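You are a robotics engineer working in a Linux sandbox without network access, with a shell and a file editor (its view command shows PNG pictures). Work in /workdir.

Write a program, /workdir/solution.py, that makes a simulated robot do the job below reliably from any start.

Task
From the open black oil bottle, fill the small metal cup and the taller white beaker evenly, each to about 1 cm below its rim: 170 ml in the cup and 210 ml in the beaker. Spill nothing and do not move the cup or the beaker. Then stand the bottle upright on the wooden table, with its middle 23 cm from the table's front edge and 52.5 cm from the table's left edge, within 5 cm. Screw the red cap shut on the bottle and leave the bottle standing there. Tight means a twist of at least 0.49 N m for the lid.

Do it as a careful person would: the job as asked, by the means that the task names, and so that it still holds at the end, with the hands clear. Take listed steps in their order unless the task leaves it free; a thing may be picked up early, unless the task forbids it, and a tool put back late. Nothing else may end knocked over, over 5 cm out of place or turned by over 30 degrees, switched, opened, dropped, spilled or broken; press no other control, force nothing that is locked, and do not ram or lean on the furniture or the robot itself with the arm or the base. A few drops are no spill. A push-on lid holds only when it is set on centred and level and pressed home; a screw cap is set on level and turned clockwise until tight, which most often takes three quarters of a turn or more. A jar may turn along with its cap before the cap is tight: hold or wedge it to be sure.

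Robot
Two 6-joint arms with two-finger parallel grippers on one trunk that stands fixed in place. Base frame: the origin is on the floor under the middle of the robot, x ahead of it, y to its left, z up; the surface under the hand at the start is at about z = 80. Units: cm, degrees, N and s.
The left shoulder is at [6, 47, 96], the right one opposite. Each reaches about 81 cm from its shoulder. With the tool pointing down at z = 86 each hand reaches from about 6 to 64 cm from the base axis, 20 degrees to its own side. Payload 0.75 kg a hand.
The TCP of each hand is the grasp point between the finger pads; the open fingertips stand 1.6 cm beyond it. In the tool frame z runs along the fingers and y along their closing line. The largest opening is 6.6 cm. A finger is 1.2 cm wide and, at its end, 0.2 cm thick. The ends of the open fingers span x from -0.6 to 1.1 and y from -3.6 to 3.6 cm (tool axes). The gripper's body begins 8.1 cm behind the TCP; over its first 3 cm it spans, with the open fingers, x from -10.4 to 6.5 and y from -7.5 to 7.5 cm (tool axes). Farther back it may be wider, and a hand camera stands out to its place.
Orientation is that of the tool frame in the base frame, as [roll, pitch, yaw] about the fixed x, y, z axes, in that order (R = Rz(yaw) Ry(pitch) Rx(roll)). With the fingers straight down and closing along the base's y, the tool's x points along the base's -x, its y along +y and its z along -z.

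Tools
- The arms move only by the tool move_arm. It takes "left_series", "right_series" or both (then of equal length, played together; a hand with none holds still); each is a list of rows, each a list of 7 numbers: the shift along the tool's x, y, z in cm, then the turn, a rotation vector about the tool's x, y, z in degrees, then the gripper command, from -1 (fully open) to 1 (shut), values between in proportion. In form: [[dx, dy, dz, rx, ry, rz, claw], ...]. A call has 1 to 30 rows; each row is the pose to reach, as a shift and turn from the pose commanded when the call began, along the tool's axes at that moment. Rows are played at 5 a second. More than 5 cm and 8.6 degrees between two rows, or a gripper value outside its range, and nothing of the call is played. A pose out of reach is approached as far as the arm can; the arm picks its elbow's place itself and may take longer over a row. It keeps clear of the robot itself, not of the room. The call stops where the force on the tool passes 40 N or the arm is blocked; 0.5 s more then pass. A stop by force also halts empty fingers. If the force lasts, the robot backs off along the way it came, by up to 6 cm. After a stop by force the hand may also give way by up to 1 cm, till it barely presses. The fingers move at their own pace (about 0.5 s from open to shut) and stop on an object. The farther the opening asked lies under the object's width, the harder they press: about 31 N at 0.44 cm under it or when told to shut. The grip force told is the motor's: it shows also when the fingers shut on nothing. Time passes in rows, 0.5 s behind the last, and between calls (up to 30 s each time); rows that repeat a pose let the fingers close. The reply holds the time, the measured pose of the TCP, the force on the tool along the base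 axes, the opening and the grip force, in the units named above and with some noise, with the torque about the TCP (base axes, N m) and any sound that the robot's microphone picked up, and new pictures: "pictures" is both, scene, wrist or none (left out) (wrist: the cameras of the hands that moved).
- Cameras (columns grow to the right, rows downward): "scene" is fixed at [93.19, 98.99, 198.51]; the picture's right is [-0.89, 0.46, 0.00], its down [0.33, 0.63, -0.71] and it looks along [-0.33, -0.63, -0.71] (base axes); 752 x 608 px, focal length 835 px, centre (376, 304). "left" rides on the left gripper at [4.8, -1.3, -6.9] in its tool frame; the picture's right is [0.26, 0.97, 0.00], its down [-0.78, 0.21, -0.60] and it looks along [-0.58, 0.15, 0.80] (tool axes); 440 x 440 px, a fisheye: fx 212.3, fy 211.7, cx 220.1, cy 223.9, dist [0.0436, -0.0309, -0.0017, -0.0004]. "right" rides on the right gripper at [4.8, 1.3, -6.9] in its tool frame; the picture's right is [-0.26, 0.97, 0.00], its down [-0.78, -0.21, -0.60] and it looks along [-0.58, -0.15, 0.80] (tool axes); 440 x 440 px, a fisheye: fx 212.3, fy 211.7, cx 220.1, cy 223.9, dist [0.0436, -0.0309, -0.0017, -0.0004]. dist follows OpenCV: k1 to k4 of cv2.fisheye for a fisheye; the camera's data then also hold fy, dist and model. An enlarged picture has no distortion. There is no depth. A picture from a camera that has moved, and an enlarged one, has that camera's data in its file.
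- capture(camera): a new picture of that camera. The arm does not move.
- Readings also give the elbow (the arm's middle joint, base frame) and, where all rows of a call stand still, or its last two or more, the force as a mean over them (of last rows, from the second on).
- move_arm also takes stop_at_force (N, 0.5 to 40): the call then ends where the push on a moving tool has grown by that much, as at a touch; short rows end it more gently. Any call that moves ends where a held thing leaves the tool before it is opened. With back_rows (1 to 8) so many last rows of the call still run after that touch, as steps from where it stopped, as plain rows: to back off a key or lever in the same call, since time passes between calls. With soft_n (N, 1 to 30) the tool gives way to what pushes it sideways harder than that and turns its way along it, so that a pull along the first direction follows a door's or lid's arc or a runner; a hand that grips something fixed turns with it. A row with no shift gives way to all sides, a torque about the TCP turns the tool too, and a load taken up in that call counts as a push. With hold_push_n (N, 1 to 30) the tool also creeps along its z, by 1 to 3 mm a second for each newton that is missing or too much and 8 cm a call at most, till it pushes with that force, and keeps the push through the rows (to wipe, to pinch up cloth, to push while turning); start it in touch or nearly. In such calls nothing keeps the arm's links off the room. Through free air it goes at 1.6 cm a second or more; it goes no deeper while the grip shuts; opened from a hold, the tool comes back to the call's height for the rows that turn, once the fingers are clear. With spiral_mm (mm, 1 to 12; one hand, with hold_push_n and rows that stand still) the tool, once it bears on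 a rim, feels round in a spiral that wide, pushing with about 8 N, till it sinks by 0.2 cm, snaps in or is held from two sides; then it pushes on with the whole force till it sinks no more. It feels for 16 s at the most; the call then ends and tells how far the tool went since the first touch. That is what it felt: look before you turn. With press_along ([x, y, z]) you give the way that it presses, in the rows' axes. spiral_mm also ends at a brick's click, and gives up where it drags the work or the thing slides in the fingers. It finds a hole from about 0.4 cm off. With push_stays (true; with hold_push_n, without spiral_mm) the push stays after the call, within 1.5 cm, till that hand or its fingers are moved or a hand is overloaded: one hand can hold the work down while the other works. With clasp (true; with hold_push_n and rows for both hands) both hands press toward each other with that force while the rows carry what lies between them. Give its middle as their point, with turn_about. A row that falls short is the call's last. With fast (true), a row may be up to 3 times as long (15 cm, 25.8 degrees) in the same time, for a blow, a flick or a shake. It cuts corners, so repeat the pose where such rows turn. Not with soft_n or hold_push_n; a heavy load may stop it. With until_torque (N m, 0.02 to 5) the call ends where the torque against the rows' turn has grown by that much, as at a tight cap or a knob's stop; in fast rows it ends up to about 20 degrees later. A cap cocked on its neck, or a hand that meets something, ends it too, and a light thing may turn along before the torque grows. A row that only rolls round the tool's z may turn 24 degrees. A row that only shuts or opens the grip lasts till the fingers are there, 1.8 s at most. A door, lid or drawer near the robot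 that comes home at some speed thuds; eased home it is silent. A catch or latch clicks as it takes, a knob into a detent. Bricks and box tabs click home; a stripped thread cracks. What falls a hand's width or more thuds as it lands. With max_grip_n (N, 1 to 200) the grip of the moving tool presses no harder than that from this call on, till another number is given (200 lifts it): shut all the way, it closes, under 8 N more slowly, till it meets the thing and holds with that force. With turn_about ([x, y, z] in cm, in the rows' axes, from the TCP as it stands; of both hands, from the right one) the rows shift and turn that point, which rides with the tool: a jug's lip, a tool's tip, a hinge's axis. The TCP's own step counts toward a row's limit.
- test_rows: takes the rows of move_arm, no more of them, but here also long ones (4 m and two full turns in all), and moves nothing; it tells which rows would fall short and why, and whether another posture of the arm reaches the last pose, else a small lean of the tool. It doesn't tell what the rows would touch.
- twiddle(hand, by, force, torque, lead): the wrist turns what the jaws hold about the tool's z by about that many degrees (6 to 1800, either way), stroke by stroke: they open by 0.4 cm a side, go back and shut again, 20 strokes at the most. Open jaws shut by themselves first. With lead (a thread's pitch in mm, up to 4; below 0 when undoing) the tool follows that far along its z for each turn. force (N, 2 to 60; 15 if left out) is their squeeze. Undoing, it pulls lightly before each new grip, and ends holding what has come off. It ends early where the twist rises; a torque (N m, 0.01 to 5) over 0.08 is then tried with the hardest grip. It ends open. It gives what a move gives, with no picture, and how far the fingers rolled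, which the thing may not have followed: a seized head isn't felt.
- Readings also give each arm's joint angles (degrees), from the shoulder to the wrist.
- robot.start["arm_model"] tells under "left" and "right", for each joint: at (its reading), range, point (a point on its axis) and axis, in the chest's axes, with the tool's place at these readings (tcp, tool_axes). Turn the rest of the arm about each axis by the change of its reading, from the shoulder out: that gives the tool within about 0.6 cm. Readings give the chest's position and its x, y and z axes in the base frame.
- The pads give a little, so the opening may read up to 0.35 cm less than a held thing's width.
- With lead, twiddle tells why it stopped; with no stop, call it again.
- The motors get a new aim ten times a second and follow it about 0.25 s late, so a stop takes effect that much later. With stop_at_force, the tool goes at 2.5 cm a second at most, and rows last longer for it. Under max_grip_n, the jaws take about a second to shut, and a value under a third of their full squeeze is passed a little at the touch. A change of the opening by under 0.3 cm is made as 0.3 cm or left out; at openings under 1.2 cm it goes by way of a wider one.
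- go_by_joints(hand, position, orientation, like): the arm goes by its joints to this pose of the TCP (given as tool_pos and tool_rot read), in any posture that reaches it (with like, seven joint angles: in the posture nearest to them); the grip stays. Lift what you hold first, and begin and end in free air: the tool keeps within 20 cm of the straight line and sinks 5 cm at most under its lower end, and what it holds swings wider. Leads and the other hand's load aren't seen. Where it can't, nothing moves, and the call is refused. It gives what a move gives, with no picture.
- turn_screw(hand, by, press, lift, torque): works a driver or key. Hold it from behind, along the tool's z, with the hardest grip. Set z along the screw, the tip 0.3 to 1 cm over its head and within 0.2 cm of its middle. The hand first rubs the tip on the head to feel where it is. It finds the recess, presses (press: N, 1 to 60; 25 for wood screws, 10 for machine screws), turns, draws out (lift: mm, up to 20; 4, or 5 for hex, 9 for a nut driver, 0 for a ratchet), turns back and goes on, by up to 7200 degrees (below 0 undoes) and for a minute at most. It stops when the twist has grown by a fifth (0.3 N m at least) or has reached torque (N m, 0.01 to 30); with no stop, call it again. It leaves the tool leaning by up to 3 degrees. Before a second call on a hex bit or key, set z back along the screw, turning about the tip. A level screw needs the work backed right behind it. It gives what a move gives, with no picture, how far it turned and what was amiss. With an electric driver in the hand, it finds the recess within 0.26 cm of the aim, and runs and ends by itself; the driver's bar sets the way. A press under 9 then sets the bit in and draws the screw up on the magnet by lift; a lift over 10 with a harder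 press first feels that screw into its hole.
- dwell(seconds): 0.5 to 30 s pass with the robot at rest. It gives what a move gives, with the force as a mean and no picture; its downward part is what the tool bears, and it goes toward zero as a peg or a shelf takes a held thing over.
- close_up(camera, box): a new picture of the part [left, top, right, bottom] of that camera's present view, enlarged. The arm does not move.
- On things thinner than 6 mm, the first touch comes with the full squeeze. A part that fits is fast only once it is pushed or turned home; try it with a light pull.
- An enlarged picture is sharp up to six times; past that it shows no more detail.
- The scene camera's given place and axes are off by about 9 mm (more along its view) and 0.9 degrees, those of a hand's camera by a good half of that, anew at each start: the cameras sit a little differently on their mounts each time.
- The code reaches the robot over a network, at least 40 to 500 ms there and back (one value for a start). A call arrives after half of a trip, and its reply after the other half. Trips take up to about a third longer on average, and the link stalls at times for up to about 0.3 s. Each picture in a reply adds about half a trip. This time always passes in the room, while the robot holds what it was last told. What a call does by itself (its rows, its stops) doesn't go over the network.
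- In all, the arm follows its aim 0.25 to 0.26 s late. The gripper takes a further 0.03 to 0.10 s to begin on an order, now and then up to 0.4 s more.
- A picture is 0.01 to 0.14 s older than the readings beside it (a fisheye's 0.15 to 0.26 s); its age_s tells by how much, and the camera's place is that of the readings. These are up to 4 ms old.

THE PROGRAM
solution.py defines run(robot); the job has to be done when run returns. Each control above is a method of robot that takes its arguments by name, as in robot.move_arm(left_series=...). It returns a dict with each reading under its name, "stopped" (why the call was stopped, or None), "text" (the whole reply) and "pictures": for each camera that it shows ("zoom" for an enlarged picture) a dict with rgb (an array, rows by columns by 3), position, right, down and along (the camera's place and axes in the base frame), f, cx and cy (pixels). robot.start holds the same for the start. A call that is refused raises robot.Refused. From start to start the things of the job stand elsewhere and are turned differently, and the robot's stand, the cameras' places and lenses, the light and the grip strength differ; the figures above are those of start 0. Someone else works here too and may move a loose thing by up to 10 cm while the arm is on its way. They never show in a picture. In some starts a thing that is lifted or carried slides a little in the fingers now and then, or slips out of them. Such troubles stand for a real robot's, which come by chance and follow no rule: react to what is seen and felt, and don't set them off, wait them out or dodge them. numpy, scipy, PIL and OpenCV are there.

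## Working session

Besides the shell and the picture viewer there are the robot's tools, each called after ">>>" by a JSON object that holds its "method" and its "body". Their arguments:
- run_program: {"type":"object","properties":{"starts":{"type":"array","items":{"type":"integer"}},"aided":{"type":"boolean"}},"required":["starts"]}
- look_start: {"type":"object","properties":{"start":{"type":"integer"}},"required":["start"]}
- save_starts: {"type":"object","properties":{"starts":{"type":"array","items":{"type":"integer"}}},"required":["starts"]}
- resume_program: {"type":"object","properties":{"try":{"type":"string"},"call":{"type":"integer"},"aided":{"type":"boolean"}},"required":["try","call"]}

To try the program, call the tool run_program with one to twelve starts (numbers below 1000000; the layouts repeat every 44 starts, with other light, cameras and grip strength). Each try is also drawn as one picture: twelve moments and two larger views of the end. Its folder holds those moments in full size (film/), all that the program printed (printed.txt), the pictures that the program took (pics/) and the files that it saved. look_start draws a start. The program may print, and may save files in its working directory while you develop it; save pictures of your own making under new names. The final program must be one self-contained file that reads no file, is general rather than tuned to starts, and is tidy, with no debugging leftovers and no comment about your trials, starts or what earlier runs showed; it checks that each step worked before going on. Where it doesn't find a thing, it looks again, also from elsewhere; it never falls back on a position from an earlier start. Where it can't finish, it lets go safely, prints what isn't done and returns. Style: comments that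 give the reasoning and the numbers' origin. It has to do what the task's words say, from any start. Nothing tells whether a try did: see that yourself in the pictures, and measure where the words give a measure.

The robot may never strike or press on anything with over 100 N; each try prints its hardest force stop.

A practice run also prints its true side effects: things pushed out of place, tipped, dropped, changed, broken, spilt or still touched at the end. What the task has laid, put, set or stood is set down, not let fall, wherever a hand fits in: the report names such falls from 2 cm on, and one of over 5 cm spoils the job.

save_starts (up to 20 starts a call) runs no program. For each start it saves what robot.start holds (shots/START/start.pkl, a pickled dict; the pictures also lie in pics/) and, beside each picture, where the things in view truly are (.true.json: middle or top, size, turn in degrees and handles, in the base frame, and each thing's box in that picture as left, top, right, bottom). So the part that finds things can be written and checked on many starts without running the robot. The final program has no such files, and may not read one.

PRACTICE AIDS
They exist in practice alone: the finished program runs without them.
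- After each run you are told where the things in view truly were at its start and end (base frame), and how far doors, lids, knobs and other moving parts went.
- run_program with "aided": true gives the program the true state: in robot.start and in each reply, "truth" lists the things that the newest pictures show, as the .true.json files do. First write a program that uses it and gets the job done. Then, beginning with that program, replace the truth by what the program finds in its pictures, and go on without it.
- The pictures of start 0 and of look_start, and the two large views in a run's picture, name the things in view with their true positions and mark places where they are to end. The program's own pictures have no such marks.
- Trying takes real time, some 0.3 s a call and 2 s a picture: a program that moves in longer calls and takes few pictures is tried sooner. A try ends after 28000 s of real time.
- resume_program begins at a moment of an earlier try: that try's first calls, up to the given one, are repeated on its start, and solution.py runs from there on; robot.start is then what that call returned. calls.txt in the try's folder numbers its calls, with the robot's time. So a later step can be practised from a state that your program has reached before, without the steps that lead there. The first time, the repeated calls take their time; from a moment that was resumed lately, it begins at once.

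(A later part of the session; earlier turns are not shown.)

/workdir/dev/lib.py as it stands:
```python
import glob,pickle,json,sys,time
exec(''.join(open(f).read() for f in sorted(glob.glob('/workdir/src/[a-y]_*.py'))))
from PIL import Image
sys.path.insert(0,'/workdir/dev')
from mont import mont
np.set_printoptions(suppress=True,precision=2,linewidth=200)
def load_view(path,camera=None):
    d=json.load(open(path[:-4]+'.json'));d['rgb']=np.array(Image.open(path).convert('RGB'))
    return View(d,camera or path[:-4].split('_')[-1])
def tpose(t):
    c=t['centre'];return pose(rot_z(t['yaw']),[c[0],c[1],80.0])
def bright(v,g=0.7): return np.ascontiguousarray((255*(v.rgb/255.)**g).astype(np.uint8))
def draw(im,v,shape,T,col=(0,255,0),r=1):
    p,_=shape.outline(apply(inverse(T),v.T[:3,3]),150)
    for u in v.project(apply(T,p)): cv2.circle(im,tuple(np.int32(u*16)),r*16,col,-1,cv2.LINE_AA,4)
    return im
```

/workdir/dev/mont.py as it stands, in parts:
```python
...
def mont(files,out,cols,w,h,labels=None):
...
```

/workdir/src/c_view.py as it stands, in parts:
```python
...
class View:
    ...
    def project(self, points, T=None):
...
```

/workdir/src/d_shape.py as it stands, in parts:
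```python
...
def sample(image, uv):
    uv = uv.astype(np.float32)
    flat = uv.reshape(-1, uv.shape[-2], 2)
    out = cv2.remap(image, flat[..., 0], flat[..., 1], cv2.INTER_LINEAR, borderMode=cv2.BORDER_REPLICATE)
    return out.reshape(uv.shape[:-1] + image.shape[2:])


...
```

View /workdir/start0/pics/000_scene.png

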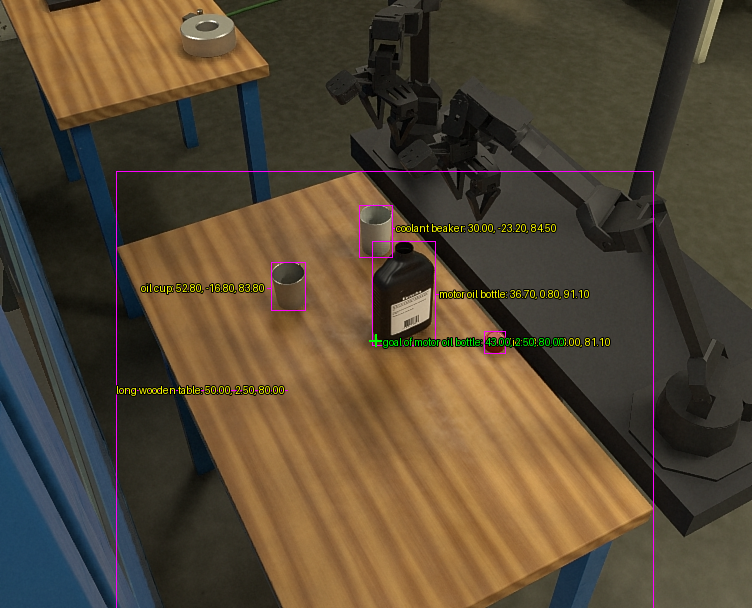

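```bash
cd /workdir; cat dev/lay.py; python3 dev/lay.py; cat exp/e5.py; cat dev/hidden2.py; cat dev/mont.py dev/pics.py; ls runs; cat shots/0/pics/000_scene.true.json 2>/dev/null | head -c 1500; ls shots/0 shots/0/pics
```

```text
import json,pickle,glob,numpy as np
for i in list(range(26,48))+[88,89]:
    T={}
    for c in ['left','right','scene']:
        for t in json.load(open(f'shots/{i}/pics/000_{c}.true.json'))['things']: T[t['name']]=t
    s=pickle.load(open(f'shots/{i}/start.pkl','rb'))
    def f(n):
        t=T.get(n)
        if t is None: return '-'
        c=t.get('centre',t.get('top'))
        return f"{c[0]:.0f},{c[1]:.0f}"
    b=T['motor oil bottle'];tb=T.get('long wooden table',{})
    print(i,'B',f('motor oil bottle'),b['yaw'],'C',f('oil cup'),'K',f('coolant beaker'),'L',f('lid'),'T',tb.get('top'),tb.get('size'),'cam',s['pictures']['scene']['position'].round().astype(int), [n for n in T if n not in('motor oil bottle','oil cup','coolant beaker','lid','long wooden table')], s['left_tool_pos'],s['right_tool_pos'])
26 B 49,10 -100.0 C 62,-15 K 30,-13 L 29,13 T None None cam [ -2  65 195] [] [24.24, 66.7, 112.3] [27.9, -7.92, 112.88]
27 B 67,10 -131.0 C 69,-6 K 55,-19 L 47,18 T [50.0, 7.5, 80.0] [99.0, 54.0] cam [ 29 -73 218] [] [31.3, 16.73, 112.91] [26.84, -11.09, 114.99]
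28 B 31,7 155.0 C 56,3 K 52,-8 L 34,22 T [55.0, 22.5, 80.0] [99.0, 54.0] cam [ 87 -94 180] [] [30.81, 17.66, 116.22] [28.05, -7.32, 112.89]
29 B 37,-1 61.0 C 56,-16 K 28,-16 L 23,8 T [50.0, -2.5, 80.0] [99.0, 54.0] cam [ 87  93 203] [] [28.47, 5.72, 112.81] [30.09, -18.71, 113.02]
30 B 26,-18 -3.0 C 66,-23 K 38,-29 L - T [50.0, -12.5, 80.0] [99.0, 54.0] cam [ 44  78 178] [] [30.02, 46.99, 116.5] [33.47, -41.28, 116.82]
31 B 37,-13 -12.0 C 66,-16 K 39,-24 L 34,10 T [55.0, 7.5, 80.0] [99.0, 54.0] cam [ 85  75 180] [] [28.03, 7.52, 112.85] [28.97, -20.41, 113.05]
32 B 45,-8 36.0 C 73,-12 K 65,-25 L 44,8 T [50.0, -2.5, 80.0] [99.0, 54.0] cam [ 84  73 217] [] [27.33, 9.81, 112.89] [30.13, -18.69, 112.99]
33 B 28,-6 18.0 C 56,-18 K 41,-18 L 29,12 T [50.0, 7.5, 80.0] [99.0, 54.0] cam [ 86  84 168] [] [28.13, 7.2, 112.79] [28.77, -20.73, 113.03]
34 B 50,-5 99.0 C 47,-23 K 31,-29 L 29,7 T [50.0, 2.5, 80.0] [99.0, 54.0] cam [ 79 -86 156] [] [27.87, 8.18, 112.89] [31.02, -17.07, 115.03]
35 B 39,13 -71.0 C 45,-11 K 36,-22 L 23,18 T [50.0, 7.5, 80.0] [99.0, 54.0] cam [ 77 -57 185] [] [30.84, 17.5, 113.0] [28.46, -5.59, 112.85]
36 B 45,1 -72.0 C 63,-11 K 35,-26 L 29,6 T [50.0, 7.5, 80.0] [99.0, 54.0] cam [ 67  90 171] [] [27.54, 9.35, 112.83] [26.66, -11.37, 112.92]
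37 B 51,4 -122.0 C 64,-0 K 50,-21 L 44,18 T [50.0, 7.5, 80.0] [99.0, 54.0] cam [ 46  74 186] [] [26.3, 12.37, 112.91] [26.72, -11.37, 112.98]
38 B 29,5 -171.0 C 51,-18 K 32,-14 L 24,13 T [50.0, 2.5, 80.0] [99.0, 54.0] cam [ 74  83 172] [] [26.78, 11.16, 112.94] [27.07, -10.52, 112.85]
39 B 51,-6 68.0 C 72,-16 K 62,-12 L 41,8 T [50.0, -2.5, 80.0] [99.0, 54.0] cam [ 56 -87 168] [] [26.98, 10.71, 112.88] [30.49, -18.05, 116.4]
40 B 34,-15 87.0 C 56,-16 K 44,-42 L 29,-1 T [50.0, 7.5, 80.0] [99.0, 54.0] cam [ 46  84 177] [] [39.67, 46.99, 112.64] [28.04, -21.66, 113.04]
41 B 47,2 119.0 C 63,-11 K 34,-8 L 29,10 T [50.0, 7.5, 80.0] [99.0, 54.0] cam [ 75  90 168] [] [26.03, 12.9, 112.96] [25.75, -13.38, 112.93]
42 B 24,-11 137.0 C 52,-21 K 41,-21 L 29,4 T [50.0, 2.5, 80.0] [99.0, 54.0] cam [102 131 221] [] [30.07, 47.03, 115.78] [30.99, -28.15, 113.04]
43 B 60,3 -166.0 C 72,-12 K 40,-12 L 42,13 T [50.0, 2.5, 80.0] [99.0, 54.0] cam [ 96  78 160] [] [31.3, 16.73, 112.93] [26.24, -12.4, 115.7]
44 B 37,1 4.0 C 53,-17 K 30,-23 L 23,13 T [50.0, 2.5, 80.0] [99.0, 54.0] cam [ 96  98 198] [] [28.06, 7.47, 112.89] [30.65, -17.73, 112.96]
45 B 55,6 -128.0 C 68,-28 K 42,-17 L 41,8 T [50.0, -2.5, 80.0] [99.0, 54.0] cam [ -7  81 170] [] [26.78, 64.05, 112.59] [26.36, -12.01, 112.97]
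46 B 63,9 -137.0 C 70,-10 K 44,-18 L 45,8 T [50.0, -2.5, 80.0] [99.0, 54.0] cam [ 13 -56 192] [] [25.47, 65.48, 112.35] [27.61, -8.89, 112.89]
47 B 27,4 -151.0 C 46,-8 K 32,-13 L 29,20 T [50.0, 17.5, 80.0] [99.0, 54.0] cam [ 84  95 168] [] [29.01, 20.34, 112.96] [28.44, -5.5, 112.83]
88 B 37,1 4.0 C 53,-17 K 30,-23 L 23,13 T [50.0, 2.5, 80.0] [99.0, 54.0] cam [ 76 104 202] [] [27.22, 10.14, 112.91] [25.92, -12.92, 112.93]
89 B 55,6 -128.0 C 68,-28 K 42,-17 L 41,8 T [50.0, -2.5, 80.0] [99.0, 54.0] cam [ 27  80 168] [] [26.48, 11.94, 112.97] [26.62, -11.54, 112.93]
def run(robot):
    rig = Rig(robot); rng=np.random.default_rng(2); data=[]
    tr=robot.start['truth']
    b=truth(rig,'bottle'); c=np.array(b['centre'])
    cups=[tpos(rig,'cup'),tpos(rig,'beaker')]
    for h in (rig.right,rig.left):
        home=h.joints
        n=0
        for k in range(3000):
            az=rng.uniform(-180,180); pit=rng.uniform(5,85); roll=rng.choice([0,180])+rng.uniform(-40,40)
            R=tool_axes(az,pit,roll)
            sg=1 if h is rig.right else -1
            along=R@np.array([-0.58,-0.15*sg,0.8])
            mid=(c+cups[0]+cups[1])/3+rng.normal(0,3,3)
            p=mid-along*rng.uniform(25,40)+R@np.array([-4.8,0,6.9])
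            T=pose(R,p)
            low=min(apply(T,[[x,y,z] for x in(-10.5,6.5) for y in(-7.5,7.5) for z in(-8,-12)]+[[0,0,2]])[:,2])
            if low<106 or p[0]>66 or p[0]<22 or abs(p[1])>45 or p[1]*sg>8: continue
            sols=[q for q in h.kin.solve(T) if h.kin.margin(q)>6]
            if not sols: continue
            q=min(sols,key=lambda q:np.abs(q-h.joints).sum())
            if h.kin.chain(q)[1][0]>68: continue
            if n==0 and h is rig.right:
                rig.left.jump(np.array([0,-20,90,0,100,0.]))
            try: s=h.jump(q)
            except robot.Refused as e: log('refused',str(e)[:100]); continue
            h.move([T]); st(rig,h,'at'); log('   err',np.round(gap(h.pose,T),2),h.bias.round(2))
            rig.look(h.side); data.append((h.side,h.joints,h.pose,rig.last['pictures'][h.side],h.opening))
            n+=1
            if n==9: break
        h.jump(np.array([40,0,80,0,125,40.])*1.0)
        for cl in (-1,0,1):
            h.grip(cl,rows=3); v=rig.look(h.side); data.append((h.side,h.joints,h.pose,rig.last['pictures'][h.side],h.opening))
        h.grip(-1)
        h.jump(np.array([0,-20,90,0,100,0.]))
    pickle.dump((tr,data),open('views.pkl','wb'))
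exec(open('/workdir/dev/lib.py').read())
s0=pickle.load(open('/workdir/shots/0/start.pkl','rb'))
O=pickle.load(open('/workdir/dev/hidden.pkl','rb'))
for f in sorted(set(o[0] for o in O)):
  for side in('right','left'):
    d=[o for o in O if o[0]==f and o[1]==side][:9];kin=Kinematics(s0,side);m=inverse(d[0][4])@d[0][5]
    for use_mount in(0,1):
        def res(x,raw=False):
            r=[]
            for o in d:
                q=[q2 for q2 in kin.solve(o[3]) if q2[4]*o[2][4]>0][0]
                C=kin.chain(q+x[:6])[2]@pose(rot_vec(x[9:12]),x[6:9])@m
                r.append(np.r_[(C[:3,3]-o[5][:3,3])/.1,vec_of(C[:3,:3]@o[5][:3,:3].T)/.2])
            r=np.array(r)
            if raw: return r*[.1,.1,.1,.2,.2,.2]
            return np.r_[r.ravel(),x[:6]/3,x[6:]/(.3 if use_mount else .001)]
        x=least_squares(res,np.zeros(12)).x
        print(f[-17:-10],side,x[:6],x[6:] if use_mount else '','rms',res(x,1).std(0))
import sys
from PIL import Image, ImageDraw
def mont(files,out,cols,w,h,labels=None):
    rows=(len(files)+cols-1)//cols
    M=Image.new('RGB',(cols*w,rows*h))
    for k,f in enumerate(files):
        im=(Image.open(f) if isinstance(f,str) else Image.fromarray(f)).convert('RGB').resize((w,h),Image.LANCZOS)
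        ImageDraw.Draw(im).text((3,3),str(labels[k] if labels else k),fill=(255,255,0))
        M.paste(im,((k%cols)*w,(k//cols)*h))
    M.save(out)
import sys,glob
sys.path.insert(0,'/workdir/dev')
from mont import *
import numpy as np
# usage: pics.py rundir pattern cols size [first last step]
f=sorted(glob.glob(f'{sys.argv[1]}/pics/{sys.argv[2]}.png'))
if len(sys.argv)>5: f=f[int(sys.argv[5]):int(sys.argv[6]):int(sys.argv[7]) if len(sys.argv)>7 else 1]
ims=[]
for x in f:
    a=np.array(Image.open(x).convert('RGB'));h,w=a.shape[:2]
    if w>h: a=np.pad(a,(((w-h)//2,(w-h)//2),(0,0),(0,0)))
    ims.append((255*(a/255.)**0.7).astype(np.uint8))
s=int(sys.argv[4]);mont(ims,'/workdir/m.png',int(sys.argv[3]),s,s,[x.split('/')[-1][:-4] for x in f]);print(len(f))
004_start0
005_start1
005_start10
005_start2
005_start23
005_start3
005_start33
005_start34
005_start4
005_start41
005_start6
005_start7
005_start9
006_start39
007_start39
008_start2
008_start20
008_start39
009_start15
009_start23
009_start41
{"time_s": 0.0, "things": [{"name": "motor oil bottle", "centre": [36.7, 0.8, 91.1], "size": [11.7, 5.8, 22.3], "yaw": 4.0, "tilt": 0, "foot_top_z": [80.0, 102.3], "box": [372, 241, 435, 345]}, {"name": "oil cup", "centre": [52.8, -16.8, 83.8], "size": [6.6, 6.4, 7.5], "yaw": 176.0, "tilt": 0, "foot_top_z": [80.0, 87.5], "box": [271, 262, 305, 310]}, {"name": "coolant beaker", "centre": [30.0, -23.2, 84.5], "size": [6.8, 6.6, 9.0], "yaw": 167.0, "tilt": 0, "foot_top_z": [80.0, 89.0], "box": [359, 205, 392, 257]}, {"name": "long wooden table", "top": [50.0, 2.5, 80.0], "size": [99.0, 54.0], "yaw": 90.0, "box": [116, 171, 653, 608]}, {"name": "lid", "centre": [23.3, 13.0, 81.1], "size": [4.0, 4.0, 2.2], "yaw": 90.0, "tilt": 0, "foot_top_z": [80.0, 82.2], "box": [484, 331, 505, 353]}]}shots/0:
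pics
start.pkl

shots/0/pics:
000_left.json
000_left.png
000_left.true.json
000_right.json
000_right.png
000_right.true.json
000_scene.json
000_scene.png
000_scene.true.json
```

```bash
cd /workdir; cat > dev/cols.py <<'EOF'
exec(open('/workdir/dev/lib.py').read())
rows={}
for i in range(48):
    v=load_view(f'shots/{i}/pics/000_scene.png')
    T={t['name']:t for t in json.load(open(f'shots/{i}/pics/000_scene.true.json'))['things']}
    rgb=cv2.GaussianBlur(v.pixels,(0,0),1)
    g=np.stack(np.meshgrid(np.linspace(30,75,20),np.linspace(-30,40,20),[80.]),-1).reshape(1,-1,3)
    w=np.median(sample(rgb,v.project(g))[0],0)
    rows.setdefault('wood',[]).append(w)
    for n,t in T.items():
        if 'table' in n: continue
        b=t['box'];u=(b[0]+b[2])//2;vv=int(b[1]*0.4+b[3]*0.6) if 'bottle' not in n else int(b[1]*0.75+b[3]*0.25)
        rows.setdefault(n,[]).append(np.median(rgb[vv-2:vv+3,u-2:u+3].reshape(-1,3),0)/w)
for n,r in rows.items():
    r=np.array(r);print(n,len(r),'\n',np.percentile(r,[0,10,50,90,100],axis=0).T, '\n g/r',np.percentile(r[:,1]/r[:,0],[0,10,50,90,100]),'b/r',np.percentile(r[:,2]/r[:,0],[0,10,50,90,100]))
mont([f'shots/{i}/pics/000_scene.png' for i in (1,2,3,5,6,7,8,9,10,11,12,26,27,30,42,45)],'m.png',4,376,304,(1,2,3,5,6,7,8,9,10,11,12,26,27,30,42,45))
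EOF
python3 dev/cols.py
```

```text
Traceback (most recent call last):
  File "/workdir/dev/cols.py", line 12, in <module>
    b=t['box'];u=(b[0]+b[2])//2;vv=int(b[1]*0.4+b[3]*0.6) if 'bottle' not in n else int(b[1]*0.75+b[3]*0.25)
      ~^^^^^^^
KeyError: 'box'
```

View /workdir/m.png

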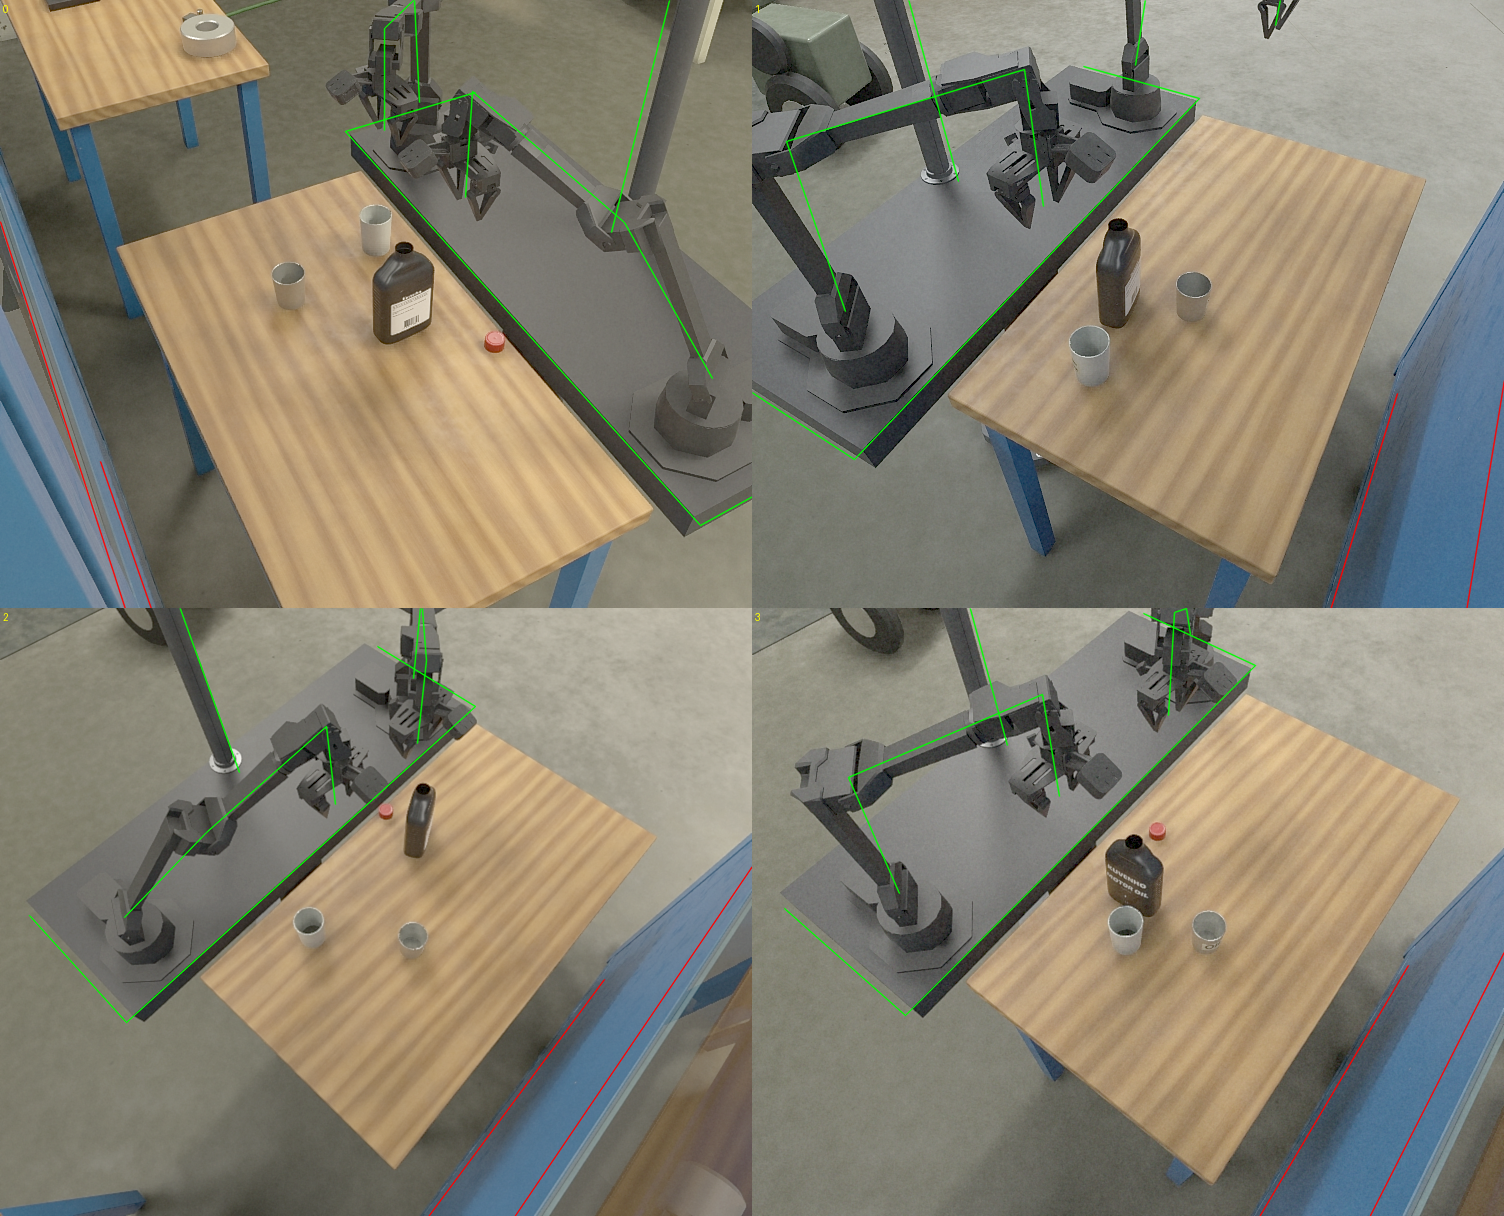

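```bash
cd /workdir; sed -i "s/if 'table' in n: continue/if 'table' in n or 'box' not in t: continue/" dev/cols.py; python3 dev/cols.py
```

```text
wood 48 
 [[114.4  126.43 141.49 155.47 165.85]
 [ 87.39  94.6  105.02 116.09 126.62]
 [ 49.    57.78  63.32  73.2   80.61]] 
 g/r [0.69 0.72 0.75 0.78 0.85] b/r [0.39 0.42 0.46 0.5  0.55]
motor oil bottle 48 
 [[0.14 0.15 0.25 0.4  0.57]
 [0.16 0.18 0.33 0.54 0.76]
 [0.2  0.26 0.5  0.85 1.15]] 
 g/r [1.07 1.14 1.31 1.36 1.41] b/r [1.27 1.51 1.99 2.14 2.24]
oil cup 48 
 [[0.31 0.5  0.61 0.72 0.86]
 [0.4  0.6  0.67 0.81 1.03]
 [0.53 0.65 0.84 1.   1.25]] 
 g/r [1.01 1.04 1.1  1.33 1.36] b/r [1.06 1.1  1.27 1.86 1.95]
coolant beaker 48 
 [[0.16 0.3  0.74 0.89 1.11]
 [0.21 0.37 0.88 1.13 1.41]
 [0.25 0.46 1.15 1.57 1.9 ]] 
 g/r [1.12 1.18 1.24 1.35 1.5 ] b/r [1.24 1.5  1.65 1.86 2.14]
lid 43 
 [[0.59 0.85 1.07 1.2  1.37]
 [0.19 0.35 0.54 0.75 1.07]
 [0.19 0.43 0.75 1.1  1.62]] 
 g/r [0.32 0.38 0.5  0.6  0.78] b/r [0.32 0.49 0.72 0.89 1.18]
```

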